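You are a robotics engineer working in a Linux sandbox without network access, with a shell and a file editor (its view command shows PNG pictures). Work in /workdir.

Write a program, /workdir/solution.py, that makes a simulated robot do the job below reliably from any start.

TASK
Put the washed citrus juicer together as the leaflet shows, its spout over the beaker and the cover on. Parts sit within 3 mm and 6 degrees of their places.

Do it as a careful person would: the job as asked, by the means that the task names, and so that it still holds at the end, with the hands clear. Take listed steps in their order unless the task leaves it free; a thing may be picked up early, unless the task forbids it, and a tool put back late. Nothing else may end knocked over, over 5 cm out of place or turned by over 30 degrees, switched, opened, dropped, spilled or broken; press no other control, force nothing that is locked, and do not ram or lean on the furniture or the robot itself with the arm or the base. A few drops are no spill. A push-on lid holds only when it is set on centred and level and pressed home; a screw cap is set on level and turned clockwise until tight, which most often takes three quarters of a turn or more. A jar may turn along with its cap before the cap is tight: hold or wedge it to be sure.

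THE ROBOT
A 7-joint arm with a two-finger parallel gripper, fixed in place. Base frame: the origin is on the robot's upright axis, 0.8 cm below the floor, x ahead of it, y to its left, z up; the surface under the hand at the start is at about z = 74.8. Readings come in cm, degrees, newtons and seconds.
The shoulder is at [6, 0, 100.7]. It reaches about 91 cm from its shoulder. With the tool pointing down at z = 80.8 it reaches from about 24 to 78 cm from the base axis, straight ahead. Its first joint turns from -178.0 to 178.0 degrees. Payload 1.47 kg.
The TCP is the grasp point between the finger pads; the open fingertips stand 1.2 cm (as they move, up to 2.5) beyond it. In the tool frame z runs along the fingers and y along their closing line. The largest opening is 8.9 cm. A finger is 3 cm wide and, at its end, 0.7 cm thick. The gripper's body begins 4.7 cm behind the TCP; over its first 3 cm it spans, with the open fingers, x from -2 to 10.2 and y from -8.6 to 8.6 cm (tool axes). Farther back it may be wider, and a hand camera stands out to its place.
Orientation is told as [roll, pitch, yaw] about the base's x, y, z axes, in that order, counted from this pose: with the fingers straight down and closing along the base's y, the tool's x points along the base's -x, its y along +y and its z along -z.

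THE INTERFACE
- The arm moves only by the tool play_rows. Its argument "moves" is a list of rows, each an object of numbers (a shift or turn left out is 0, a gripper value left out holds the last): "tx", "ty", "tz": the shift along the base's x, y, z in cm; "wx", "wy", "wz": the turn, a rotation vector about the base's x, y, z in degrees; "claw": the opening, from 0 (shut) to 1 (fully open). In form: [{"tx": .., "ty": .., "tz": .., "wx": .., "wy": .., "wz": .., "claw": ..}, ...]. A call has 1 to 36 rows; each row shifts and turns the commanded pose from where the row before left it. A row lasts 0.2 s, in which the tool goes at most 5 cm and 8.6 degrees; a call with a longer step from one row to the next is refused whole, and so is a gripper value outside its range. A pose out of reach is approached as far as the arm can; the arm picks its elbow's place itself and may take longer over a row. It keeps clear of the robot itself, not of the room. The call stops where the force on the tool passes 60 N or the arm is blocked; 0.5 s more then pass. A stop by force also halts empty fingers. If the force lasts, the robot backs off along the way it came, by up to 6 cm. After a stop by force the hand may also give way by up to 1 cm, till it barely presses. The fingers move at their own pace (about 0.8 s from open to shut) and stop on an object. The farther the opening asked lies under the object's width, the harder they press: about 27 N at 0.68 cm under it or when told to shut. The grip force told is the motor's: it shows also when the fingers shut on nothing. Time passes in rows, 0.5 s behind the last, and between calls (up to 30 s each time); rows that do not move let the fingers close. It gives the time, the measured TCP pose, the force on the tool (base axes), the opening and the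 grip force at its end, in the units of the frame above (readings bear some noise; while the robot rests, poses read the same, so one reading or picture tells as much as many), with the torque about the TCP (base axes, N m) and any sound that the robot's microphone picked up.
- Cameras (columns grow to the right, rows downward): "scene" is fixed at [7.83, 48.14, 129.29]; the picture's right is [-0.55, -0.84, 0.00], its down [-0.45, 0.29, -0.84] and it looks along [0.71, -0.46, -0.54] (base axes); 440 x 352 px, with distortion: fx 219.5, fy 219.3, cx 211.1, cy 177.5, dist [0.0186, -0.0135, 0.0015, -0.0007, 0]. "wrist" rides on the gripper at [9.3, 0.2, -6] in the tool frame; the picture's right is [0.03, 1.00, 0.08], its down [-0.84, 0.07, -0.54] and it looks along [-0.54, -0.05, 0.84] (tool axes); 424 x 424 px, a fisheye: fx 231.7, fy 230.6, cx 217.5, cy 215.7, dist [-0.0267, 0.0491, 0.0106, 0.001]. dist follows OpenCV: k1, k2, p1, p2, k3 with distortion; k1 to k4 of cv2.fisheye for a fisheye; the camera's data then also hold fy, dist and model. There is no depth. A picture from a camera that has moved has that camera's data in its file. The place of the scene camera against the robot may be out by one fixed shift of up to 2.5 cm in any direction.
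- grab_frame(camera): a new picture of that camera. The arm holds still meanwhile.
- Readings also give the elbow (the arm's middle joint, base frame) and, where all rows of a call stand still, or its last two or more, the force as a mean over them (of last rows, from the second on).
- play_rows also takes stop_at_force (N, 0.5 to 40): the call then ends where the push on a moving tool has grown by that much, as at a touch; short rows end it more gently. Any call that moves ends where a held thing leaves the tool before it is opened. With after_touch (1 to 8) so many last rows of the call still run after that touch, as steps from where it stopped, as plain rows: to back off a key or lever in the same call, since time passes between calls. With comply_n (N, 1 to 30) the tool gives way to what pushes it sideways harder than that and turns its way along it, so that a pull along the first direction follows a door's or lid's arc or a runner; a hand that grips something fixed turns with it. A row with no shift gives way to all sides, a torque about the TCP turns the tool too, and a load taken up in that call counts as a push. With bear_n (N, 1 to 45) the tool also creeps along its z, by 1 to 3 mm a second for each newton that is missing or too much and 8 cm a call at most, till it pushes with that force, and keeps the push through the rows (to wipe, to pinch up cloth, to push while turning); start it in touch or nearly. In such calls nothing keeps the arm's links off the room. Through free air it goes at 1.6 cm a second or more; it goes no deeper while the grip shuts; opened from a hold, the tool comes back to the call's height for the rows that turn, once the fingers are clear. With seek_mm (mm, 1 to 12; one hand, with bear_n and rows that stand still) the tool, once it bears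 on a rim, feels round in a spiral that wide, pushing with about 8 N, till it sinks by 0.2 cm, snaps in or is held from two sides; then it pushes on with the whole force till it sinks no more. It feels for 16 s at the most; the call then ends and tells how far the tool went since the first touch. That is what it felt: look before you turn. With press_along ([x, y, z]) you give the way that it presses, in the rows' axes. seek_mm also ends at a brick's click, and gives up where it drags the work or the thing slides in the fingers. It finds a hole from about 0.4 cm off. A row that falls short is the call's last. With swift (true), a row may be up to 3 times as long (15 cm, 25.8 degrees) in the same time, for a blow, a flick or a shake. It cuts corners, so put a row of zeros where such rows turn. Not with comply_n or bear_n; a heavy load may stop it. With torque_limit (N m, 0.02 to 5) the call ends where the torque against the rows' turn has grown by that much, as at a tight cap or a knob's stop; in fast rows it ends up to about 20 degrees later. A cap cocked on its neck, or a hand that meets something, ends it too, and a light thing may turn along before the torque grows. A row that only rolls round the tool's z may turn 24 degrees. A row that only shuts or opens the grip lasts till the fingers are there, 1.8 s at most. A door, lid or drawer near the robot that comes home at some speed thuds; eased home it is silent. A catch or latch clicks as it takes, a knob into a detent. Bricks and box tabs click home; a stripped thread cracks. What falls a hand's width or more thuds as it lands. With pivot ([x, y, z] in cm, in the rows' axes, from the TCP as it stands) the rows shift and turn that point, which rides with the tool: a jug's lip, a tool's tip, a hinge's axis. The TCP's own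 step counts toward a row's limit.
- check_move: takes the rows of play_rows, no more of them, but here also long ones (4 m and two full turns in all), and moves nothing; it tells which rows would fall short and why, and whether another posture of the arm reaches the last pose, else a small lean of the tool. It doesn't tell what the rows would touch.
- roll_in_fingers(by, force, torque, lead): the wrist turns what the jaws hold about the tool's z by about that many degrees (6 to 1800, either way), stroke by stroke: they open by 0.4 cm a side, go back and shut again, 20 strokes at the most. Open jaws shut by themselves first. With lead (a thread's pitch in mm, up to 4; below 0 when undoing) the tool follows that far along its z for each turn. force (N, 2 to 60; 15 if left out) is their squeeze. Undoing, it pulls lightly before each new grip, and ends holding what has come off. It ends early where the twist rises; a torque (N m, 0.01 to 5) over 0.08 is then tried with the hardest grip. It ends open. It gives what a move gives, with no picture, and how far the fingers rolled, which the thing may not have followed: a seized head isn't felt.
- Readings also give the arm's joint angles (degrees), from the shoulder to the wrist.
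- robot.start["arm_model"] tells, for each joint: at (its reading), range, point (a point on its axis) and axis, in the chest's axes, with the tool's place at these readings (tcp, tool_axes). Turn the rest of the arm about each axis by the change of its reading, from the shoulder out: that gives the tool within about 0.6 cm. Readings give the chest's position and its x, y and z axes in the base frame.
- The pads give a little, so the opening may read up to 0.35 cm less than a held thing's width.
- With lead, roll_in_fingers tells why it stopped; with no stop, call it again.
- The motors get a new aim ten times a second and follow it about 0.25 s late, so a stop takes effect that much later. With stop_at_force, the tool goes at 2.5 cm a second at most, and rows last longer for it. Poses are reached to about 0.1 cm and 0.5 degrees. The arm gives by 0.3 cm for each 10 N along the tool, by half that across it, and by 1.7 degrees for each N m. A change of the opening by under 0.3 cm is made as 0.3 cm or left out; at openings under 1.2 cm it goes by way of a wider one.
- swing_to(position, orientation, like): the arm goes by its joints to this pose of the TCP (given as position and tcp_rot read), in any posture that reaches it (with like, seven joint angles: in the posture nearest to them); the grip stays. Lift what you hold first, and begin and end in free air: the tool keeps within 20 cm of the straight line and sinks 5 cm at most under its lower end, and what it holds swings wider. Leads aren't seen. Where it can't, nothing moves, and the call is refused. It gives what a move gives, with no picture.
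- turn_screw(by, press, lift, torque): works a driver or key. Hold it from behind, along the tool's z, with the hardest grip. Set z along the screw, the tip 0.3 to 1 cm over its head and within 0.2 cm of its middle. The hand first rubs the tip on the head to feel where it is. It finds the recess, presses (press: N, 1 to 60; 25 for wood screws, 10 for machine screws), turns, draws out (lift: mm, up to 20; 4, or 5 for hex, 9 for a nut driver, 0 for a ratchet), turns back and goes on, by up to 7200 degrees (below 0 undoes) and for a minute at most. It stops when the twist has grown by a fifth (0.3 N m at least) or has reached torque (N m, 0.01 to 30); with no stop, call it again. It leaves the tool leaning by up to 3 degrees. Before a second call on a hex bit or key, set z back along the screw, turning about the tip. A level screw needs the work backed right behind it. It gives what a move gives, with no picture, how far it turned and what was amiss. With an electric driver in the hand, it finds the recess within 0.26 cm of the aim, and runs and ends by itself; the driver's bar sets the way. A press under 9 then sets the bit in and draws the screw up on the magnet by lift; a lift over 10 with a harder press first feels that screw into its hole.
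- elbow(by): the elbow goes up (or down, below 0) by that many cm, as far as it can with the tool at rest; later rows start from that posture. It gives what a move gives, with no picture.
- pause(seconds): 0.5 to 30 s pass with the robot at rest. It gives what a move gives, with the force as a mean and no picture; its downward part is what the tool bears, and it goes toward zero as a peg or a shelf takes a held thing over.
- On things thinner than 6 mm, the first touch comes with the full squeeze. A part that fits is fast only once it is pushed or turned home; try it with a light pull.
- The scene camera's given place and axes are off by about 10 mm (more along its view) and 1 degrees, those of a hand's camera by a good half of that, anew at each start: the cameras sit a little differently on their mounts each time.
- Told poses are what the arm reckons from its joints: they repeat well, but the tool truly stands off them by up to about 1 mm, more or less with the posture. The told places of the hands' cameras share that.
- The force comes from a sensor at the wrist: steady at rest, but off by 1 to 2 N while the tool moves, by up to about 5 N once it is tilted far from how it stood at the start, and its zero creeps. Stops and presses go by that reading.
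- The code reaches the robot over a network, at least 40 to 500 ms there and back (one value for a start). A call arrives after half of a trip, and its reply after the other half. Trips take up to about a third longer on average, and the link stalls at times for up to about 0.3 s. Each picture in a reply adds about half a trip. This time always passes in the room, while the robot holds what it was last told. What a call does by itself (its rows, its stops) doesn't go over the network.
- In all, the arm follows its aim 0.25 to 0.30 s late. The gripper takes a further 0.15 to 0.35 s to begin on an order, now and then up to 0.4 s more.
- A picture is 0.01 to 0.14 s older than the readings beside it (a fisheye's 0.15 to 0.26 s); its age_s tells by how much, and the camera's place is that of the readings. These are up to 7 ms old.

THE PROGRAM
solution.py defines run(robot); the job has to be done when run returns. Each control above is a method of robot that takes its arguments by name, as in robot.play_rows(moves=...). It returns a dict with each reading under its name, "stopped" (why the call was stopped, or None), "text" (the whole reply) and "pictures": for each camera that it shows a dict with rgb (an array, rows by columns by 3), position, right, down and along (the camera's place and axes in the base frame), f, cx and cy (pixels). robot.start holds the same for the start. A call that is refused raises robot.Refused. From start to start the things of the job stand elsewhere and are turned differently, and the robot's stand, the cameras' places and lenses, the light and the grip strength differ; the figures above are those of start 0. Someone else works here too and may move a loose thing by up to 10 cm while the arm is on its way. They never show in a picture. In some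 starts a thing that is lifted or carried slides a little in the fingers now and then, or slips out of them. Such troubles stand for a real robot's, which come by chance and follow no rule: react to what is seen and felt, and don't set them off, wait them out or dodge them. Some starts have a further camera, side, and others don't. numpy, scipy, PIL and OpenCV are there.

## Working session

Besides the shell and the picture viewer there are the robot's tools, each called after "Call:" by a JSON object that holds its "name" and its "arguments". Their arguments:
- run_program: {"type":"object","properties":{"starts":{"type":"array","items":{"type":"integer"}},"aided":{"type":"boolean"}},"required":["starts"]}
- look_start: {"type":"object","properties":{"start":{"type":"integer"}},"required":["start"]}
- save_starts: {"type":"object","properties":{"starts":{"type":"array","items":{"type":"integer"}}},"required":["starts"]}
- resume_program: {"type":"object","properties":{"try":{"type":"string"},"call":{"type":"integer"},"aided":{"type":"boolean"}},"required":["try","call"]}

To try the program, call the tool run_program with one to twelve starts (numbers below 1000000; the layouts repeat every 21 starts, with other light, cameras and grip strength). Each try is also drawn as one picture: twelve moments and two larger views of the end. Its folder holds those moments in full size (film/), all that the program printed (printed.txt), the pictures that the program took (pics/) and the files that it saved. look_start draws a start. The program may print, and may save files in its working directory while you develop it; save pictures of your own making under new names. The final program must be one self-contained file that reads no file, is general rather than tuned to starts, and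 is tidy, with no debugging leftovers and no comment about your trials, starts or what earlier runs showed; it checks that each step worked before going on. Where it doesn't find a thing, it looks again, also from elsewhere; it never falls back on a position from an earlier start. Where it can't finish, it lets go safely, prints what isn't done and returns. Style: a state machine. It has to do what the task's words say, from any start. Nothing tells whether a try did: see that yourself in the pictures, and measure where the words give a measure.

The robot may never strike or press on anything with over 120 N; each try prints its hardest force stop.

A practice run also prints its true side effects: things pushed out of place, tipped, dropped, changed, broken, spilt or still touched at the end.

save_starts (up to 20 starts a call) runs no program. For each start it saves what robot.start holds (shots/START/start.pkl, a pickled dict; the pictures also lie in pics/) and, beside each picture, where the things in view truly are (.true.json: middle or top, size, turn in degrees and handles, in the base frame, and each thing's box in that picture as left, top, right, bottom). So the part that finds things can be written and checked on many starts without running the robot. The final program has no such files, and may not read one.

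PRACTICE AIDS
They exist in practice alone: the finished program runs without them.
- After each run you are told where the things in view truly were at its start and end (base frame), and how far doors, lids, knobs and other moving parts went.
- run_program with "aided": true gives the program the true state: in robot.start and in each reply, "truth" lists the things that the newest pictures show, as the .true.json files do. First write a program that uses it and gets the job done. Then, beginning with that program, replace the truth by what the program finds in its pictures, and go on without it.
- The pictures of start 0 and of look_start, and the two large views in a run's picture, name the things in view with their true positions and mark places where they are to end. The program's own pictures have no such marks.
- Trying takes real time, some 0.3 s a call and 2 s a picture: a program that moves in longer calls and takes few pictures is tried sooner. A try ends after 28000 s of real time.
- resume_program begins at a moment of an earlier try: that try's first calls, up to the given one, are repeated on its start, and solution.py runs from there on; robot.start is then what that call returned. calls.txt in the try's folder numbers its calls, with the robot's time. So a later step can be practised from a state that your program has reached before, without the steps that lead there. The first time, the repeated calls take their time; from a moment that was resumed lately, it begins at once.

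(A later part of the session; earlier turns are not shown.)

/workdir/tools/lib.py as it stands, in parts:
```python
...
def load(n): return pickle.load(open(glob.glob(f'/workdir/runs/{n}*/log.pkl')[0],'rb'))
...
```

```bash
cd /workdir && cat src/f_job.py
```

```text
# ---------------------------------------------------------------------------------------------
# The parts, in the leaflet's order; measures at nominal size
# ---------------------------------------------------------------------------------------------

@dataclass
class Grasp:
    pose: np.ndarray        # of the tool, in the part's frame
    width: float
    cost: float


@dataclass
class Hold:
    """A way to hold an upright part."""
    width: float            # between the pads
    tips: float             # height of the fingertips above its foot
    pivot: float            # height at which tilted fingers cross its middle
    tilt: int = 20          # at most
    headings: range = range(0, 360, 15)     # of the camera's side, in the part's frame
    wall: float = 0.0       # radius of the wall, if it is pinched by that
    cost: float = 0.0

    def grasps(self, scale):
        for tilt, heading, side in product(range(0, self.tilt + 1, 10), self.headings,
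                                           {self.wall, -self.wall}):
            slant = np.radians(tilt)
            depth = ((self.pivot - self.tips) * scale - 1.45 * np.sin(slant)) / np.cos(slant)
            pose = (turn(Z * heading) @ shift(0, side * scale, self.pivot * scale)
                    @ tool_axes(0, tilt) @ shift(z=depth - fingertip(self.width * scale)))
            yield Grasp(pose, self.width * scale, self.cost + 0.08 * tilt)


@dataclass
class Part:
    name: str
    base: str               # what it is lined up with
    seat: tuple             # y and z of its foot in the motor's frame
    entry: float            # how far above its seat it first meets what it fits
    period: float           # the turn after which it fits again; 0 if any turn fits
    holds: list
    sink: float = 0.0       # how far it has to slide down by itself, beyond the fingers' reach


PARTS = [
    Part("drip pan", "motor", (-11.17, 0.67), 0.6, 90,
         [Hold(7.7, 0.72, 1.8, 20, range(0, 360, 90)),
          Hold(0.2, 0.72, 1.3, 20, range(0, 360, 90), wall=3.75, cost=7)]),
    Part("drip grid", "drip pan", (-11.17, 1.05), 1.4, 180,
         [Hold(7.0, 1.6, 3.0, 20, range(90, 360, 180)),
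          Hold(0.27, 1.6, 2.2, 20, range(90, 360, 180), wall=3.35, cost=7)]),
    Part("juice beaker", "motor", (-11.17, 2.08), 1.8, 0, [Hold(5.2, 3.8, 5.5, 30)]),
    Part("drive shaft", "motor", (0, 9.85), 1.4, 60, [Hold(SHAFT_FLATS, 5.2, 6.5, 30)]),
    Part("juice bowl", "motor", (0, 9.87), 1.4, 360, [Hold(0.3, 2.7, 3.9, 40, wall=5.9)]),
    Part("pulp strainer", "juice bowl", (0, 11.25), 3.6, 0, [Hold(0.3, 0.9, 1.4, wall=5.45)], 2.9),
    Part("small reamer", "drive shaft", (0, 14.77), 1.8, 60, [Hold(3.57, 0.22, 2.5)]),
    Part("large reamer", "small reamer", (0, 14.73), 2.0, 0, [Hold(5.43, 0.22, 2.5)]),
    Part("dust cover", "juice bowl", (0, 13.95), 0.9, 0, [Hold(2.28, 6.65, 8.4, 40)]),
]
SEATS = {"motor": (0, 0), **{part.name: part.seat for part in PARTS}}


# ---------------------------------------------------------------------------------------------
# The job
# ---------------------------------------------------------------------------------------------

NOMINAL_TABLE = 74.5        # only a first guess for the search, which fits the height
TROUBLES_ALLOWED = 6        # for each part


class Job:
    """The state machine.  Each state is a method that returns the next one, or None at the end."""

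    def __init__(self, robot):
        self.robot, self.arm = robot, Arm(robot)
        self.bench = Bench(self.arm, robot.start)
        self.troubles = 0
        self.motor_views = []
        self.grasp = self.spin = None
        self.opening = FULL_OPENING

    def run(self):
        state = self.find_motor
        while state:
            trace("STATE", state.__name__, self.part.name if self.left else "", tag=True)  # DEV
            try:
                state = state()
            except (Trouble, self.robot.Refused) as trouble:
                print(f"{state.__name__}: {trouble}")
                trace("TROUBLE", trouble)  # DEV
                self.troubles += 1
                state = self.recover if self.troubles <= TROUBLES_ALLOWED else None
        if self.left:
            print("Not done: " + ", ".join(part.name for part in self.left))
        else:
            print("The juicer is put together.")

    @property
    def left(self):
        return [part for part in PARTS if part.name not in self.bench.seated]

    @property
    def part(self):
        return self.left[0]

    @property
    def scale(self):
        return self.bench.motor.scale

    def seat(self, spin):
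        """Where the part in turn belongs."""
        motor, base = self.bench.motor, self.bench.things[self.part.base]
        off_centre = origin(base.pose) - transform(motor.frame, (0, *SEATS[self.part.base]))
        return (shift(*off_centre[:2]) @ motor.pose @ shift(0, *np.multiply(self.part.seat, self.scale))
                @ turn(Z * spin))

    def best_spin(self, grasp, width):
        """The least awkward of the turns at which the part fits, with its awkwardness."""
        part = self.part

        def awkwardness(spin):
            thing = Thing(SHAPES[part.name], shift(z=part.sink * self.scale + 0.2) @ self.seat(spin), self.scale)
            return self.bench.awkwardness(thing.pose @ grasp, width, thing, part.name)[0]

        return min((awkwardness(spin), spin) for spin in range(0, 360, part.period or 30))

    # States: finding things

    def find_motor(self):
        bench, pictures = self.bench, self.robot.start["pictures"]
        views = [View(pictures["scene"]), View(pictures["wrist"], self.arm.hand)]
        score, motor = max((bench.search_motor(view, NOMINAL_TABLE, 1.03) for view in views), key=lambda match: match[0])
        bench.things["motor"] = motor
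        return self.calibrate_camera

    def calibrate_camera(self):
        bench = self.bench
        views = [bench.look_at(bench.motor.middle, *vantage)
                 for vantage in ((125, 0, 26), (0, 5, 32), (-125, 0, 24))]
        mount = rough_mount(views)
        for view in views:
            view.set_mount(mount)
        motor = home_in(bench.motor, views, 4.5, 0.5, turns=np.arange(0, 360, 10), rise=2)
        motor, mount = calibrate(motor, views, mount, (10, 7, 5, 4, 3, 2, 2, 2))
        trace("calibrate", mount, [round(support(motor, [view]), 2) for view in views], thing=("motor", motor))  # DEV
        if min(support(motor, [view]) for view in views) < 0.7:
            bench.things["motor"] = bench.search_motor(views[-1], NOMINAL_TABLE, 1.03)[1]
            return self.calibrate_camera
        bench.things["motor"], bench.mount, self.motor_views = motor, mount, views
        return self.survey

    def survey(self):
        bench = self.bench
        azimuth = bearing(bench.kinematics.outward(origin(bench.motor.pose)))
        foot = np.r_[bench.kinematics.shoulder[:2], bench.table + 2]
        places = [foot + 65 * direction(azimuth + side) for side in (27, -27)]
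        sights = [bench.look_over(place) for place in places]
        views = self.motor_views + [view for view in sum(sights, []) if support(bench.motor, [view]) > 0.5]
        bench.things["motor"], bench.mount = calibrate(bench.motor, views, bench.mount, (3, 2, 2, 2))
        trace("calibrate", bench.mount, len(views), bench.motor.scale, thing=("motor", bench.motor))  # DEV
        for view in sum(sights, []):
            view.set_mount(bench.mount)
        for part in sorted(self.left, key=lambda part: -SHAPES[part.name].girth):
            found = [(thing, views) for place, views in zip(places, sights)
                     if (thing := bench.search(part.name, views, place, 26))]
            if found:
                bench.things[part.name] = max(found, key=lambda match: support(*match, bench.others()))[0]
        bench.explored = np.vstack([thing.corners for thing in bench.others()] + [foot])
        for part in self.left:
            if part.name not in bench.things:
                trace('MISSING', part.name)
                bench.things[part.name] = Thing(SHAPES[part.name], true_pose(part.name)[0], self.scale)  # DEV
        return self.approach

    def find_part(self):
        bench, name = self.bench, self.part.name
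        place = origin(bench.things[name].pose)
        place[2] = bench.table + 2
        views = bench.look_over(place)
        thing = bench.search(name, views, place, 26)
        if not thing:
            self.troubles += 3
            raise Trouble(f"the {name} is not to be seen")
        bench.things[name] = thing
        return self.approach

    # States: one part

    def approach(self):
        bench, part = self.bench, self.part
        thing = bench.things[part.name]
        picks = [(*bench.awkwardness(thing.pose @ grasp.pose, grasp.width, thing, part.name), grasp)
                 for hold in part.holds for grasp in hold.grasps(self.scale)]
        cost = np.inf
        for taking, opening, grasp in sorted(picks, key=lambda pick: pick[0] + pick[2].cost):
            if taking + grasp.cost >= cost:
                break
            total = taking + grasp.cost + self.best_spin(grasp.pose, grasp.width)[0]
            if total < cost:
                cost, self.grasp, self.opening = total, grasp, opening
        trace("plan", round(cost, 1), "tilt", round(180 - lean(self.grasp.pose)), "width", round(self.grasp.width, 1), self.opening)  # DEV
        if np.isinf(cost):
            raise Trouble(f"there is no way to take the {part.name}")
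        bench.travel(thing.pose @ self.grasp.pose)
        if not bench.confirm(part.name, [bench.look()]):
            raise Trouble(f"the {part.name} is not where it was")
        self.arm.open_to(self.opening)
        return self.take

    def take(self):
        arm, bench, part = self.arm, self.bench, self.part
        pose = bench.things[part.name].pose @ self.grasp.pose
        bench.descend(shift(z=bench.things[part.name].top + 1 - bench.underside(pose)) @ pose)
        for _ in range(1):
            if not bench.confirm(part.name, [bench.look()]):
                raise Trouble(f"the {part.name} is not where it was")
            if not arm.feel(bench.things[part.name].pose @ self.grasp.pose):
                raise Trouble(f"the hand met something at the {part.name}")
        thing = bench.things[part.name]
        bench.look()  # DEV
        if part.name == "drive shaft":
            thing = self.square_to_flats(thing)
        arm.open_to(self.grasp.width - 0.7)
        if arm.squeeze < 5 or not -0.3 < arm.opening - self.grasp.width < 0.6:
            raise Trouble(f"the fingers did not close on the {part.name}")
        hold = inv(arm.pose) @ thing.pose
        hold[1, 3] = inv(self.grasp.pose)[1, 3]
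        bench.load = bench.things.pop(part.name).at(hold)
        self.width = arm.opening
        self.watch_load(bench.look())
        return self.carry

    def square_to_flats(self, shaft):
        """Gauges the shaft's hexagon from three sides, and turns the fingers onto two flats."""
        arm, start, widths = self.arm, self.arm.pose, []
        probes, flats = np.array([0, 20, -20]), span(30, 0.5)
        for angle in probes:
            if angle and not arm.feel(about(origin(shaft.pose), turn(Z * angle)) @ start):
                raise Trouble("the hand met something at the drive shaft")
            arm.open_to(0.3)
            widths.append(arm.opening)
            arm.open_to(2.5)
        expected = (SHAFT_FLATS * self.scale / np.cos(np.pi / 6)
                    * np.cos(np.radians(30 - abs(wrap(probes - flats[:, None], 60)))))
        angle = flats[(expected - widths).std(axis=1).argmin()]
        if not arm.feel(about(origin(shaft.pose), turn(Z * angle)) @ start):
            raise Trouble("the hand met something at the drive shaft")
        shaft = shaft.at(shift(*origin(shaft.pose)) @ turn(Z * bearing(arm.pose[:3, 1])))
        trace("flats", widths, angle, thing=("drive shaft", shaft))  # DEV
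        return shaft

    def watch_load(self, view):
        arm, bench, part = self.arm, self.bench, self.part
        if arm.opening < self.width - 0.35:
            raise Trouble(f"the {part.name} slipped out of the fingers")
        pads = arm.pose @ shift(z=fingertip(arm.opening) - 0.5)
        seen = fit(bench.held, [view], [0.5, 0.2, 0.5, 0, 5, 0], bench.others(), True, pads, (8, 5, 3, 2, 2))
        change = inv(pads) @ seen.pose @ inv(bench.held.pose) @ pads
        trace("load", round(support(bench.held, [view], bench.others(), True), 2), round(support(seen, [view], bench.others(), True), 2), origin(change), rotation_vector(change), thing=(part.name, bench.held))  # DEV

    def carry(self):
        arm, bench, part = self.arm, self.bench, self.part
        bench.rise()
        self.watch_load(bench.look())
        self.spin = self.best_spin(inv(bench.load.pose), self.grasp.width)[1]
        bench.travel(self.seat(self.spin) @ inv(bench.load.pose))
        view = bench.look()
        self.watch_load(view)
        bench.confirm(part.base, [view])
        bench.descend(shift(z=part.entry * self.scale + 0.8) @ self.seat(self.spin) @ inv(bench.load.pose))
        return self.fit_in

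    def fit_in(self):
        arm, bench, part = self.arm, self.bench, self.part
        view = bench.look()
        self.watch_load(view)
        turns = (0, 15, -15, 30) if part.name == "small reamer" else (0,)
        offsets = [(0, 0, 0)] + [0.2 * direction(a) for a in (90, 210, 330)]
        for offset, angle in product(offsets, turns):
            home = (shift(z=part.sink * self.scale) @ self.seat(self.spin) @ shift(*offset)
                    @ turn(Z * angle) @ inv(bench.load.pose))
            clear = shift(z=(part.entry - part.sink) * self.scale + 0.35) @ home
            arm.move(shift(z=clear[2, 3] - arm.aim[2, 3]) @ arm.aim, clear, stride=0.5)
            for seeking in (False, True):
                if seeking:
                    arm.seek()
                arm.feel(shift(z=home[2, 3] - 0.8 - arm.aim[2, 3]) @ arm.aim, stride=0.15, force=3)
                gap = arm.pose[2, 3] - home[2, 3]
                bench.look()  # DEV
                trace("gap", round(gap, 2), offset, angle, seeking, thing=(part.name, bench.held), rel=part)  # DEV
                if arm.opening < self.width - 0.35:
                    raise Trouble(f"the {part.name} slipped out of the fingers")
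                if gap < 0.3:
                    return self.let_go
        self.troubles += 10
        raise Trouble(f"the {part.name} does not go home")

    def let_go(self):
        arm, bench, part = self.arm, self.bench, self.part
        arm.open_to(arm.opening + 1)
        bench.things[part.name], bench.load = bench.held, None
        bench.seated.append(part.name)
        bench.rise()
        arm.open_to(FULL_OPENING)
        view = bench.look()
        thing = bench.things[part.name]
        if part.sink:
            thing = bench.things[part.name] = thing.at(shift(z=self.bench.table + part.seat[1] * self.scale - thing.foot) @ thing.pose)
        trace("placed", part.name, round(support(thing, [view], bench.others(part.name), True), 2), thing=(part.name, thing), rel=part)  # DEV
        for side in (70, -70):  # DEV
            bench.look_at(thing.middle, side, 15, 21)  # DEV
        self.troubles = 0
        return self.approach if self.left else None

    def recover(self):
        bench = self.bench
        bench.look()
        if bench.load:
            bench.things[self.part.name], bench.load = bench.held, None
        self.arm.open_to(max(self.arm.opening, self.opening))
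        bench.rise()
        self.arm.open_to(FULL_OPENING)
        return self.find_part


def run(robot):
    Job(robot).run()
```

```bash
cd /workdir && for f in tools/mk.sh tools/dev.py tools/lib.py tools/sh.py tools/tr.sh tools/tp.sh tools/shapefit.py; do echo "=== $f"; cat $f; done
```

```text
=== tools/mk.sh
cd /workdir; cat src/[a-z]_*.py tools/dev.py > solution.py; python -m py_compile solution.py
=== tools/dev.py


# ---- development only ----
import pickle, time, traceback
np.set_printoptions(suppress=True,precision=2,linewidth=200,legacy='1.25')
OUT=open('trace.txt','w');TAG=[''];LAST=[None]
def true_pose(n):
    T=SPY.truth;t=T.get('juicer motor' if n=='motor' else n)
    if not t or 'juicer motor' not in T:return None,None
    s=T['juicer motor']['size'][1]/22.2
    return shift(t['centre'][0],t['centre'][1],t['foot_top_z'][0])@turn(Z*t['yaw'])@shift(0,s*{'motor':4.3,'juice bowl':1.92}.get(n,0)),t
def trace(*a,thing=None,tag=False,rel=None):
    if tag:TAG[0]=' '.join(a[1:])
    if thing and thing[1]:
        n,th=thing;P,t=true_pose(n)
        if SPY.log:SPY.log[-1].setdefault('est',[]).append((a[0],n,th.pose))
        if P is not None:
            per={'drive shaft':60,'small reamer':60}.get(n,th.shape.period)
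            d=origin(th.pose)-origin(P)
            a+=('| err',d,'tool',(d@JOB.arm.pose[:3,:3])[:2],'yaw %.1f'%(wrap(yaw(th.pose)-yaw(P),per) if per else 0),'tilt %.0f/%s'%(lean(th.pose),t['tilt']))
        else:a+=('| at',origin(th.pose),'yaw %.1f lean %.1f'%(yaw(th.pose),lean(th.pose)))
    if rel and true_pose(rel.name)[0] is not None:
        M,t=true_pose('motor');P=inv(M)@true_pose(rel.name)[0];sc=t['size'][1]/22.2
        a+=('| TRUE rel',origin(P)/sc,'yaw %.1f'%wrap(yaw(P),rel.period or 360))
    print(*a,file=OUT,flush=True)
class Spy:
    def __init__(s,r):
        s._r=r;s.start=r.start;s.Refused=r.Refused;s.log=[];s.truth={};s.n=0;s._u(r.start)
    def _u(s,r):
        if 'position' in r:s.last=r
        for x in r.get('truth') or []: s.truth[x['name']]=x
        for c,p in (r.get('pictures') or {}).items():
            e=dict(tag='%d %s'%(s.n,TAG[0]),cam=c,pic=p,pos=s.last['position'],rot=s.last['tcp_rot'],grip=s.last['grip_width'],truth=dict(s.truth))
            if s.n:
                b=JOB.bench;e.update(mount=b.mount,things={n:(t.pose,t.scale) for n,t in b.things.items()},seated=list(b.seated),load=b.load.pose if b.load else None)
            s.log.append(e)
        return r
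    def __getattr__(s,k):
        def f(**kw):
            s.n+=1;r=s._u(getattr(s._r,k)(**kw))
            if k=='grab_frame':trace('      #%d pic %d'%(s.n,len(s.log)-1))
            elif k!='check_move':
                x={a:b for a,b in r.items() if a not in s.start and 'joints allow' not in a and 'stop' not in a and 'mean' not in a}
                if k!='pause' or x:trace('      #%d %s t%.0f'%(s.n,k[:5],r['time']),r['position'],r['tcp_rot'],'F',r['contact_force'],'T',r['torque'],'w',r['grip_width'],r['gripper_force'],'q',[round(x) for x in r['joint angles']],(r['stopped'] or '').replace('the force on the tool changed by as much as was asked','TOUCH')[:60],x or '')
            return r
        return f
def run(robot):
    global SPY,JOB
    SPY=Spy(robot)
    try:JOB=Job(SPY);JOB.run()
    finally:
        pickle.dump(SPY.log,open('log.pkl','wb'));trace('calls',SPY.n,'pics',len(SPY.log),'cpu',time.process_time())
=== tools/lib.py
import sys,pickle,json,glob,time
sys.path.insert(0,'/workdir/tools')
src=''.join(open(f).read() for f in sorted(glob.glob('/workdir/src/[a-z]_*.py')))
open('/workdir/tools/sol.py','w').write(src.rstrip()+'\n')
from sol import *
np.set_printoptions(suppress=True,precision=2,linewidth=200)
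def tcp(pos,rot):
    T=shift(*pos);T[:3,:3]=Rotation.from_euler('xyz',rot,degrees=True).as_matrix()@np.diag([-1.,1,-1]);return T
def true_thing(t,s):
    n=t['name'].replace('juicer ','');sh=SHAPES[n]
    T=shift(t['centre'][0],t['centre'][1],t['foot_top_z'][0])@turn(Z*t['yaw'])@shift(0,s*{'motor':4.3,'juice bowl':1.92}.get(n,0))
    return Thing(sh,T,s)
def mkview(e,mount=np.zeros(6)):
    return View(e['pic'],Thing(hand_shape(round(e['grip'],2)),tcp(e['pos'],e['rot'])) if e['cam']=='wrist' else None,mount)
def load(n): return pickle.load(open(glob.glob(f'/workdir/runs/{n}*/log.pkl')[0],'rb'))
def overlay(v,things,sc=1.5,others=(),aloft=False,text='',g=.7,crop=None,N=None):
    im=(255*(v.rgb[:,:,::-1]/255.)**g).astype(np.uint8)
    o=np.zeros(2);size=(int(im.shape[1]*sc),int(im.shape[0]*sc))
    if crop is not None:
        uv=v.project(crop.corners);lo=np.maximum(uv.min(0),0);hi=np.minimum(uv.max(0),424);w=max((hi-lo).max()*1.25,40);o=(lo+hi)/2-w/2;sc=N/w;size=(N,N)
    im=cv2.warpAffine(im,np.array([[sc,0,-o[0]*sc],[0,sc,-o[1]*sc]]),size,flags=cv2.INTER_CUBIC)
    for t in things:
        for e in find_edges(t,[v],3,[x for x in others if x is not t],aloft):
            for p,w,off in zip((v.project(transform(t.frame,e.points))-o)*sc,e.strength,e.offsets):
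                cv2.circle(im,(int(round(p[0])),int(round(p[1]))),1 if sc>1.2 else 0,(0,255,0) if w>.5 and abs(off)<1.3 else (0,0,255),-1)
    if v.hand: im=im[::-1,::-1].copy()
    cv2.putText(im,text,(4,16),0,.5,(0,255,255),1);return im
def sheet(ims,nc,fn='/workdir/v/a.png'):
    ims=list(ims);h=max(i.shape[0] for i in ims);w=max(i.shape[1] for i in ims)
    ims=[cv2.copyMakeBorder(i,0,h-i.shape[0],0,w-i.shape[1],0) for i in ims]
    while len(ims)%nc: ims.append(ims[0]*0)
    cv2.imwrite(fn,np.vstack([np.hstack(ims[i:i+nc]) for i in range(0,len(ims),nc)]))
def shot(s):
    d=pickle.load(open(f'/workdir/shots/{s}/start.pkl','rb'))
    T={t['name']:t for c in d['pictures'] for t in json.load(open(f'/workdir/shots/{s}/pics/000_{c}.true.json'))['things']}
    sc=T['juicer motor']['size'][1]/22.2
    return d,{n.replace('juicer ',''):true_thing(t,sc) for n,t in T.items() if n.replace('juicer ','') in SHAPES}
def truths(e):
    T=e['truth'];sc=T['juicer motor']['size'][1]/22.2
    return {n.replace('juicer ',''):true_thing(t,sc) for n,t in T.items() if n.replace('juicer ','') in SHAPES}
def logs(n): return {int(f.split('start')[1].split('/')[0]):pickle.load(open(f,'rb')) for f in sorted(glob.glob(f'/workdir/runs/{n}*/log.pkl'),key=lambda f:int(f.split('start')[1].split('/')[0]))}
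def trace(*a,**k): pass
import sol;sol.trace=trace
def known(e):
    T={n:Thing(SHAPES[n],*a) for n,a in e.get('things',{}).items()}
    if T:
        for k,n,p in e.get('est',[]):
            if k!='search':T[n]=Thing(SHAPES[n],p,T['motor'].scale)
        if e['load'] is not None:
            n=[p.name for p in PARTS if p.name not in e['seated']][0];T[n]=Thing(SHAPES[n],tcp(e['pos'],e['rot'])@e['load'],T['motor'].scale)
    return T
=== tools/sh.py
"""sh.py RUN_start N ncols idx[:name[:raw]] ..."""
from lib import *
ims=[];L=None;N=int(sys.argv[1]);nc=int(sys.argv[2])
for a in sys.argv[3:]:
    if '_' in a and a[0].isdigit() and ':' not in a: r,s=a.split('_');L=pickle.load(open(f'/workdir/runs/{r}_start{s}/log.pkl','rb'));continue
    p=a.split(':');e=L[int(p[0])];v=mkview(e,e.get('mount',np.zeros(6)));T=known(e)
    c=[t for n,t in T.items() if len(p)>1 and p[1] and p[1] in n]
    ims.append(overlay(v,[] if len(p)>2 else (c or list(T.values())),N/424,list(T.values()),True,p[0]+' '+e['tag'],g=float(p[2]) if len(p)>2 and p[2] else .7,crop=c[0] if c else None,N=N))
sheet(ims,nc)
=== tools/tr.sh
# tr.sh RUN : brief traces
for d in /workdir/runs/$1*; do echo "== $d"; grep -v "^      \|^search\|^STATE" $d/trace.txt | grep -E "${2:-.}" | cut -c1-${3:-170}; done
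=== tools/tp.sh
# tp.sh RUN_start from to : trace with picture numbers
grep -v "^         off\|^search" /workdir/runs/$1/trace.txt | grep -v "^      #[0-9]* [ps][lw].*\] *$" | sed -n "/${2:-.}/,/${3:-NEVER}/p" | sed 's/ q \[[^]]*\]//; s/; the commanded.*//' | cut -c1-165 | tr '\n' '~' | sed 's/ *#[0-9]* pic \([0-9]*\)~/[\1] /g' | tr '~' '\n'
=== tools/shapefit.py
"""joint fit of shape literals; usage: shapefit.py RUN [write]"""
from lib import *
import re,sol
SRC=open('/workdir/src/b_shapes.py').read()
spans={}
for n in SHAPES:
    i=SRC.index('"%s": Shape('%n)+len(n)+10;j=i+re.search(r'\],\n\s+(0|90|180|360), \(',SRC[i:]).start()+1;spans[n]=(i,j)
i=SRC.index('        pad, back =');spans['hand']=(i,SRC.index('DARK',i))
FL=re.compile(r'\d+\.\d+')
keys=[(n,l) for n,(i,j) in spans.items() for l in dict.fromkeys(FL.findall(SRC[i:j]))]
val0=np.array([float(l) for n,l in keys]);val=val0.copy();ix={k:i for i,k in enumerate(keys)}
def text(n,v,fmt='%.5f'): i,j=spans[n];return FL.sub(lambda m:fmt%v[ix[n,m.group()]],SRC[i:j])
def build(n,v,op=8.88):
    if n=='hand':
        a=SRC.index('def hand_shape');b=SRC.index('@lru_cache',a);g=dict(vars(sol));exec(SRC[a:spans[n][0]]+text(n,v)+SRC[spans[n][1]:b],g);return g['hand_shape'](op)
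    return Shape(eval('('+text(n,v)+')',vars(sol)),SHAPES[n].period)
C=pickle.load(open('/workdir/v/cal.pkl','rb'));D=[];N=len(keys)
for s,L in logs(sys.argv[1]).items():
    if s==15 and len(sys.argv)>3:continue
    E=[e for e in L if e['cam']=='wrist' and e['truth']['juicer motor']['centre']==L[-1]['truth']['juicer motor']['centre'] and ('cal' in e['tag'] or 'over' in e['tag'] or 'near' in e['tag'])]
    T=truths(L[-1]);x=np.zeros(8+4*len(T));x[:6]=C[s][2]
    D.append(dict(s=s,E=E,V=[mkview(e) for e in E],T=T,x=x,o=N));N+=len(x)
def place(t,sh,x,k): return Thing(sh,t.pose@motion([*x[8+4*k:11+4*k],0,0,x[11+4*k]]),t.scale+x[6])
for win in (5,3,3,2,2,2):
    SH={n:build(n,val) for n in spans};PS={k:build(k[0],val+.01*np.eye(len(val))[i]) for k,i in ix.items()}
    H=np.zeros((N,N));g=np.zeros(N);stat={}
    pr=np.zeros(N);cur=np.zeros(N);pr[:len(val)]=1/.04**2;cur[:len(val)]=val-val0
    for d in D:
        x=d['x'];o=d['o'];pr[o:o+len(x)]=4/np.array([1,1,1,1,1,1,.001,.3]+[.04,.04,.02,.3]*len(d['T']))**2;cur[o:o+len(x)]=x
        TT={n:place(t,SH[n],x,k) for k,(n,t) in enumerate(d['T'].items())}
        for v in d['V']:
            v.set_mount(x[:6]);v.hand.shape=SH['hand']
            for k,(n,t) in enumerate(list(TT.items())+[('hand',v.hand)]):
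                if norm(t.middle-v.eye)>42:continue
                for e in find_edges(t,[v],win,[u for u in TT.values() if u is not t] if n!='hand' else ()):
                    ln=outline(t,v,[u for u in TT.values() if u is not t] if n!='hand' else ())
                    sg=(ln.tones==LIGHT)*1.-(ln.tones==DARK);r0=e.misfit(t.frame);r=r0+sg*x[7];cols=[o+7];J=[sg]
                    for i in range(6):
                        v.set_mount(x[:6]+1e-3*np.eye(6)[i]);J.append((e.misfit(t.frame)-r0)/1e-3);cols.append(o+i)
                    v.set_mount(x[:6])
                    if n!='hand':
                        for i in (6,*range(8+4*k,12+4*k)):
                            J.append((e.misfit(place(d['T'][n],SH[n],x+1e-3*np.eye(len(x))[i],k).frame)-r0)/1e-3);cols.append(o+i)
                    sup=lambda sh:np.array([(ln.normals@so.corners.T).max(1) for so in sh.solids])
                    h=sup(SH[n]);own=(abs(h-(ln.points*ln.normals).sum(1))+np.array([ln.tones!=so.tone for so in SH[n].solids])).argmin(0)
                    e.points=ln.points+.01*ln.normals;rate=(e.misfit(t.frame)-r0)/.01
                    for kk,i in ix.items():
                        if kk[0]==n: J.append(rate*(sup(PS[kk])-h)[own,np.arange(len(own))]/.01);cols.append(i)
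                    J=np.array(J);w=e.strength/(1+(r/(.3*win))**2)*(.3 if n=='hand' else 1)
                    H[np.ix_(cols,cols)]+=(J*w)@J.T;g[cols]+=(J*w)@r
                    for j in set(own):stat.setdefault((n,int(j)),[]).append(np.c_[r,e.strength][own==j])
    st=-np.linalg.solve(H+np.diag(pr),g+pr*cur);val+=st[:len(val)]
    for d in D:d['x']+=st[d['o']:d['o']+len(d['x'])]
for n in spans:
    print(n,' '.join('%s>%.2f'%(l,val[ix[m,l]]) for m,l in keys if m==n and abs(val[ix[m,l]]-float(l))>.006),'|',' '.join('%d:%.2f/%.2f'%(j,np.median(abs(np.vstack(a)[:,0])),np.vstack(a)[:,1].mean()) for (m,j),a in sorted(stat.items()) if m==n))
for d in D:print(d['s'],d['x'][:6],'s %.3f bias %.2f'%tuple(d['x'][6:8]),'dz',d['x'][10::4]);C[d['s']]=(None,None,d['x'][:6])
pickle.dump(C,open('/workdir/v/cal2.pkl','wb'))
if len(sys.argv)>2 and sys.argv[2]=='write':
    out=SRC
    for n,(i,j) in sorted(spans.items(),key=lambda a:-a[1][0]):out=out[:i]+text(n,val,'%.2f')+out[j:]
    open('/workdir/src/b_shapes.py','w').write(out)
```

```bash
cd /workdir && ls runs/021_start10 | head -20; nproc; free -g; python - <<'E'
import sys;sys.path.insert(0,'tools')
from lib import *
L=pickle.load(open('runs/021_start10/log.pkl','rb'))
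for i,e in enumerate(L): print(i,e['tag'],end=' | ')
print()
for k,v in L[-1]['truth'].items(): print(v)
E
```

```text
calls.txt
film
film.png
log.pkl
pics
printed.txt
solution.py
trace.txt
2
               total        used        free      shared  buff/cache   available
Mem:               3           0           2           0           0           3
Swap:              0           0           0
0 0  | 1 0  | 2 3 calibrate_camera drip pan | 3 6 calibrate_camera drip pan | 4 9 calibrate_camera drip pan | 5 12 survey drip pan | 6 15 survey drip pan | 7 18 survey drip pan | 8 21 survey drip pan | 9 24 survey drip pan | 10 27 survey drip pan | 11 30 approach drip pan | 12 34 take drip pan | 13 37 take drip pan | 14 40 take drip pan | 15 43 carry drip pan | 16 46 carry drip pan | 17 49 fit_in drip pan | 18 53 fit_in drip pan | 19 57 fit_in drip pan | 20 62 let_go drip pan | 21 65 let_go drip pan | 22 68 let_go drip pan | 23 71 approach drip grid | 24 75 take drip grid | 25 78 take drip grid | 26 81 take drip grid | 27 84 carry drip grid | 28 87 carry drip grid | 29 90 fit_in drip grid | 30 94 fit_in drip grid | 31 99 let_go drip grid | 32 102 let_go drip grid | 33 105 let_go drip grid | 34 108 approach juice beaker | 35 112 take juice beaker | 36 115 take juice beaker | 37 118 take juice beaker | 38 121 carry juice beaker | 39 124 carry juice beaker | 40 127 fit_in juice beaker | 41 131 fit_in juice beaker | 42 136 let_go juice beaker | 43 139 let_go juice beaker | 44 142 let_go juice beaker | 45 145 approach drive shaft | 46 149 take drive shaft | 47 152 take drive shaft | 48 164 take drive shaft | 49 167 carry drive shaft | 50 170 carry drive shaft | 51 173 fit_in drive shaft | 52 177 fit_in drive shaft | 53 182 let_go drive shaft | 54 185 let_go drive shaft | 55 188 let_go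 drive shaft | 56 191 approach juice bowl | 57 195 take juice bowl | 58 198 take juice bowl | 59 201 take juice bowl | 60 204 carry juice bowl | 61 207 carry juice bowl | 62 210 fit_in juice bowl | 63 214 fit_in juice bowl | 64 219 let_go juice bowl | 65 222 let_go juice bowl | 66 225 let_go juice bowl | 67 228 approach pulp strainer | 68 232 take pulp strainer | 69 235 take pulp strainer | 70 238 take pulp strainer | 71 241 carry pulp strainer | 72 244 carry pulp strainer | 73 247 fit_in pulp strainer | 74 251 fit_in pulp strainer | 75 256 let_go pulp strainer | 76 259 let_go pulp strainer | 77 262 let_go pulp strainer | 78 265 approach small reamer | 79 269 take small reamer | 80 272 take small reamer | 81 275 take small reamer | 82 278 carry small reamer | 83 281 carry small reamer | 84 284 fit_in small reamer | 85 288 fit_in small reamer | 86 293 let_go small reamer | 87 296 let_go small reamer | 88 299 let_go small reamer | 89 302 approach large reamer | 90 306 take large reamer | 91 309 take large reamer | 92 312 take large reamer | 93 315 carry large reamer | 94 318 carry large reamer | 95 321 fit_in large reamer | 96 325 fit_in large reamer | 97 330 let_go large reamer | 98 333 let_go large reamer | 99 336 let_go large reamer | 100 339 approach dust cover | 101 343 take dust cover | 102 346 take dust cover | 103 349 take dust cover | 104 352 carry dust cover | 105 355 carry dust cover | 106 358 fit_in dust cover | 107 362 fit_in dust cover | 108 367 let_go dust cover | 109 370 let_go dust cover | 110 373 let_go dust cover | 
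{'name': 'juicer motor', 'centre': [65.9, 3.0, 80.1], 'size': [13.7, 22.4, 11.3], 'yaw': 11.0, 'tilt': 0, 'foot_top_z': [74.4, 85.7]}
{'name': 'drip pan', 'centre': [67.4, -3.9, 76.0], 'size': [7.8, 7.8, 1.7], 'yaw': -79.0, 'tilt': 0, 'foot_top_z': [75.2, 76.9]}
{'name': 'drip grid', 'centre': [67.4, -3.8, 76.9], 'size': [7.0, 7.0, 2.7], 'yaw': 11.0, 'tilt': 0, 'foot_top_z': [75.6, 78.2]}
{'name': 'juice beaker', 'centre': [67.2, -3.7, 79.6], 'size': [5.3, 5.3, 5.9], 'yaw': -43.0, 'tilt': 0, 'foot_top_z': [76.6, 82.5]}
{'name': 'drive shaft', 'centre': [65.1, 7.3, 87.8], 'size': [1.7, 1.7, 6.8], 'yaw': 71.0, 'tilt': 0, 'foot_top_z': [84.4, 91.2]}
{'name': 'juice bowl', 'centre': [67.0, 7.3, 86.9], 'size': [12.4, 16.3, 4.9], 'yaw': 92.0, 'tilt': 0, 'foot_top_z': [84.4, 89.3]}
{'name': 'pulp strainer', 'centre': [65.1, 7.2, 86.7], 'size': [11.5, 11.5, 1.8], 'yaw': 69.0, 'tilt': 0, 'foot_top_z': [85.8, 87.7]}
{'name': 'small reamer', 'centre': [65.1, 7.3, 91.0], 'size': [3.6, 3.6, 3.4], 'yaw': 78.0, 'tilt': 0, 'foot_top_z': [89.3, 92.7]}
{'name': 'large reamer', 'centre': [65.2, 7.3, 91.8], 'size': [5.5, 5.5, 4.9], 'yaw': 120.0, 'tilt': 0, 'foot_top_z': [89.3, 94.2]}
{'name': 'dust cover', 'centre': [65.1, 7.3, 92.6], 'size': [13.6, 13.6, 8.1], 'yaw': -43.0, 'tilt': 0, 'foot_top_z': [88.6, 96.6]}
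{'name': 'parts tray', 'centre': [65.5, 32.3, 75.2], 'size': [26.0, 32.9, 1.5], 'yaw': -87.0, 'tilt': 0, 'foot_top_z': [74.4, 75.9]}
{'name': 'teal t-shirt', 'centre': [93.7, 19.7, 78.8], 'corners': [[100.2, 27.2, 80.6], [84.7, 26.9, 74.7], [87.1, 5.0, 75.1], [102.0, 9.4, 74.6]], 'top_z': 88.9, 'own_corners': [[84.2, 18.9, 74.9], [94.8, 21.6, 74.6], [85.5, 6.9, 75.6], [86.9, 25.8, 74.5]], 'lies_open': 0.12, 'neck': [104.8, 16.3, 74.9]}
{'name': 'citrus juicer leaflet', 'centre': [92.7, -23.6, 87.7], 'size': [42.0, 19.3, 26.5], 'yaw': -91.0, 'tilt': 0, 'foot_top_z': [74.4, 101.0]}
```

View /workdir/start0/pics/000_scene.png

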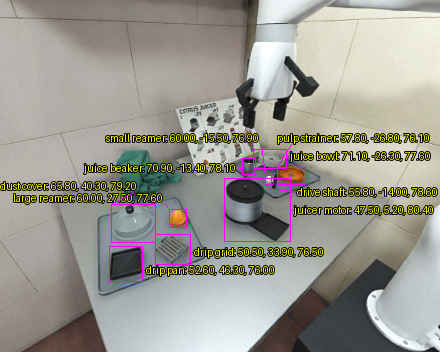

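```bash
cd /workdir/tools && python sh.py 330 4 021_start10 78:small:0.9 79:small:0.9 80:small:0.9 82:small:0.9 84:small:0.9 85:small:.9 86:small:0.9 87:small:0.9 89:large:0.9 90:large:0.9 91:large:0.9 98:large:.9
```

```text
Traceback (most recent call last):
  File "/workdir/tools/sh.py", line 5, in <module>
    if '_' in a and a[0].isdigit() and ':' not in a: r,s=a.split('_');L=pickle.load(open(f'/workdir/runs/{r}_start{s}/log.pkl','rb'));continue
                                                                                    ~~~~^^^^^^^^^^^^^^^^^^^^^^^^^^^^^^^^^^^^^^^^^^^^
FileNotFoundError: [Errno 2] No such file or directory: '/workdir/runs/021_startstart10/log.pkl'
```

View /workdir/v/a.png

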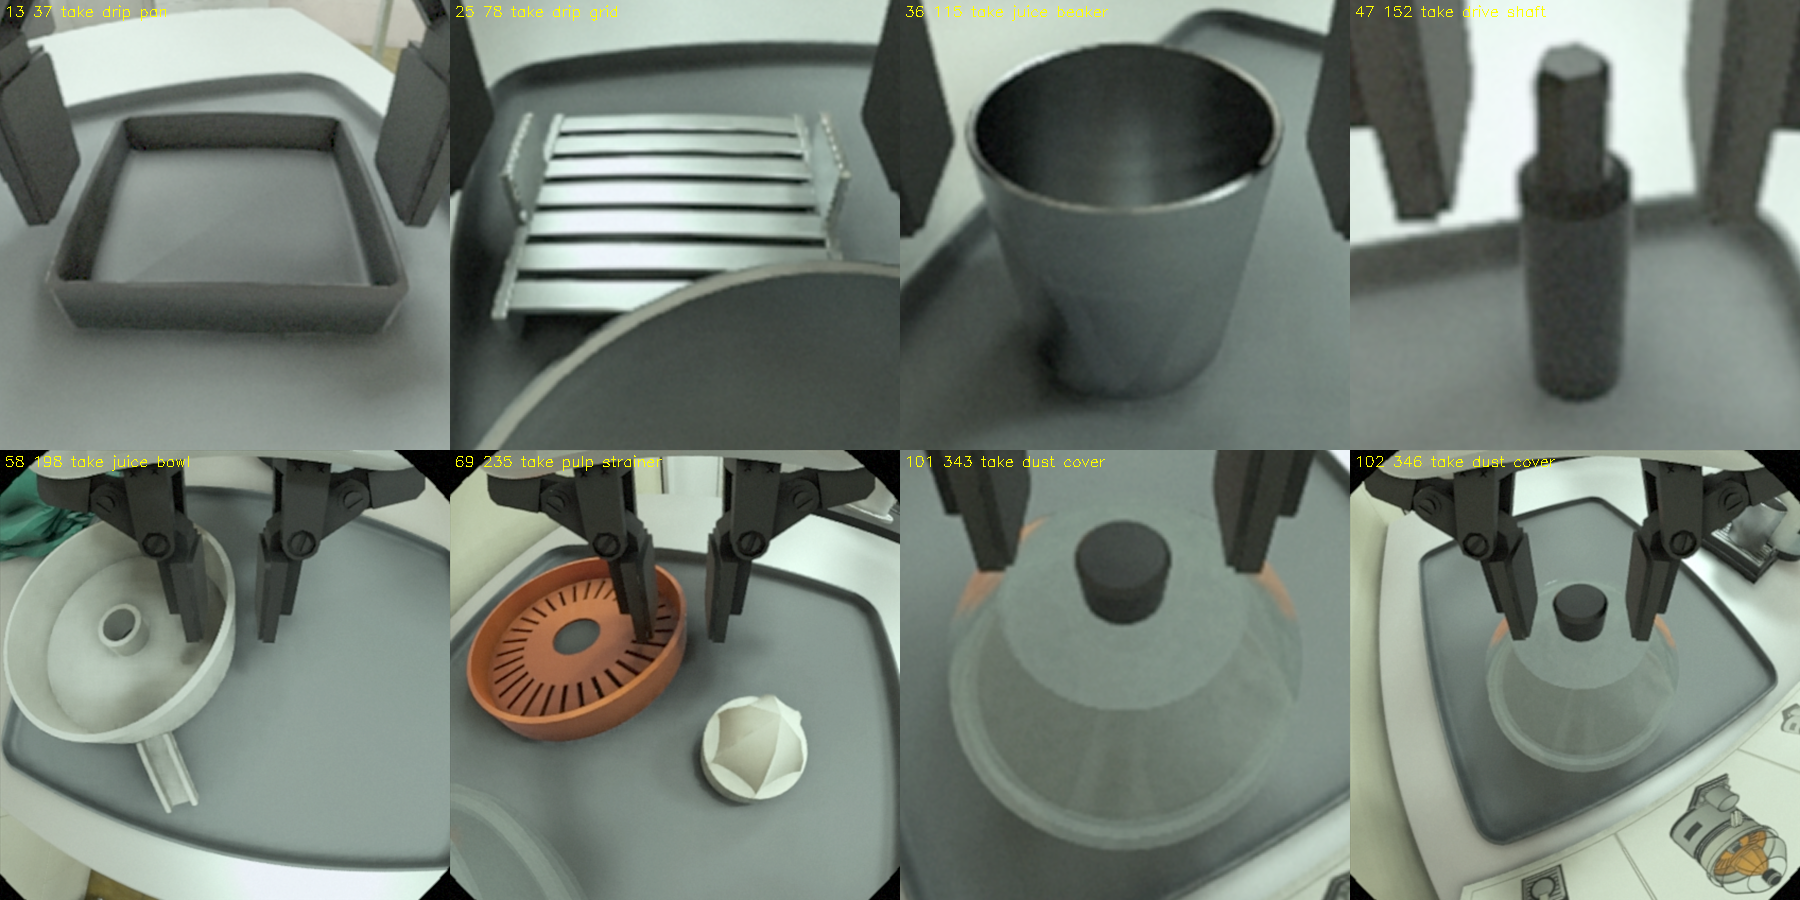

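```bash
cd /workdir/tools && python sh.py 330 4 021_10 78:small:0.9 79:small:0.9 80:small:0.9 82:small:0.9 84:small:0.9 85:small:.9 86:small:0.9 87:small:0.9 89:large:0.9 90:large:0.9 91:large:0.9 98:large:.9
```

```text
(no output)
```

View /workdir/v/a.png

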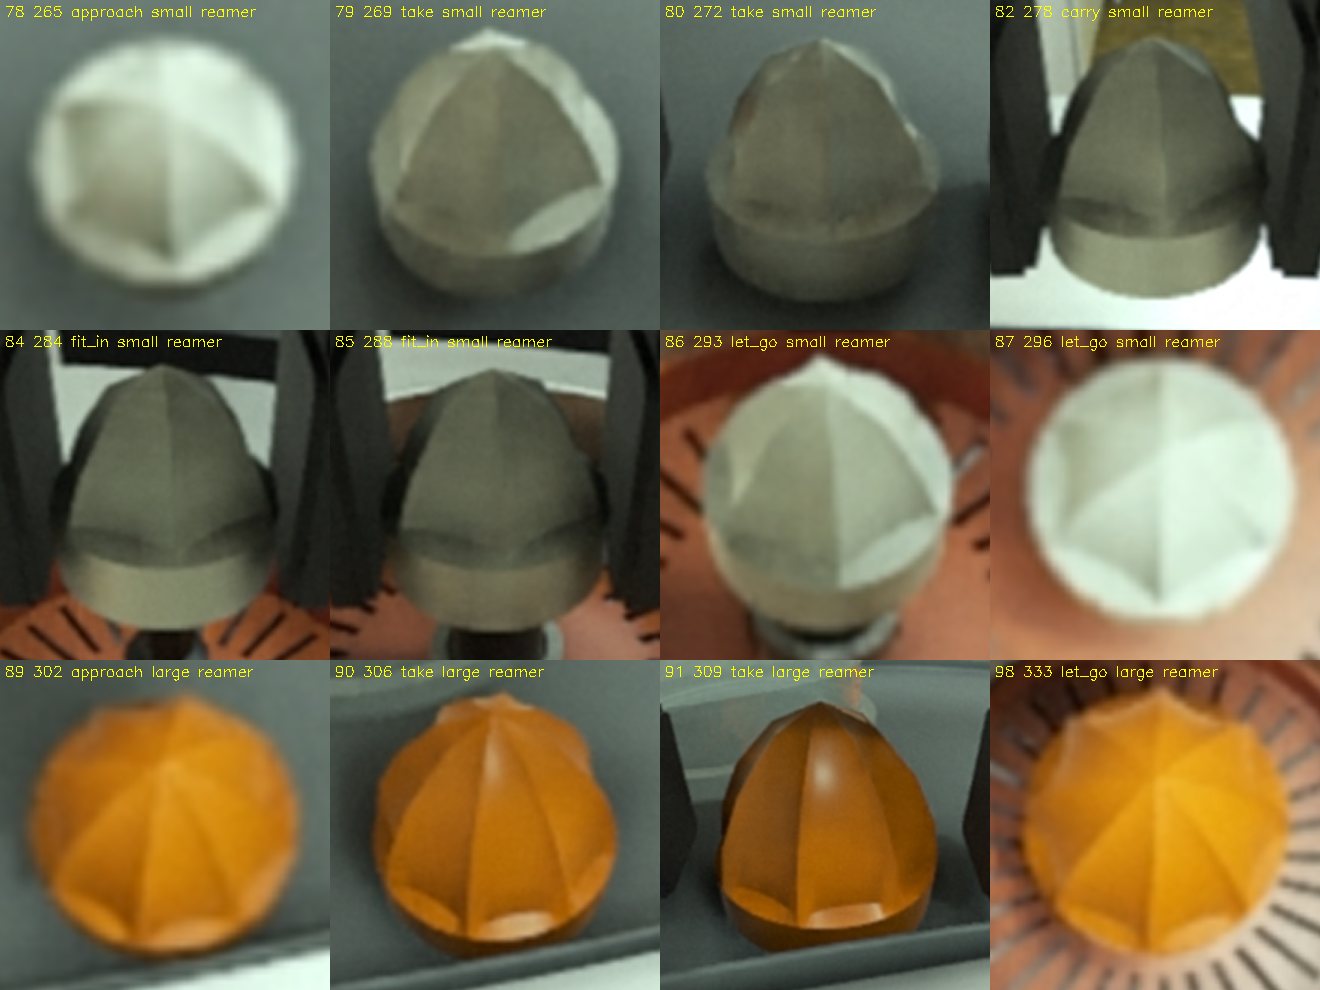

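```bash
cd /workdir/tools && python sh.py 330 5 021_10 11:pan:0.7 15:pan:.7 17:pan:0.6 20:pan:0.6 21:pan:0.6 23:grid:.8 27:grid:.8 29:grid:.8 31:grid:.8 32:grid:.8 34:beak:.8 38:beak:.8 40:beak:.8 41:beak:.8 42:beak:.8 49:shaft:.7 51:shaft:.6 53:shaft:.6 54:shaft:.6 62:bowl:.8
```

```text
(no output)
```

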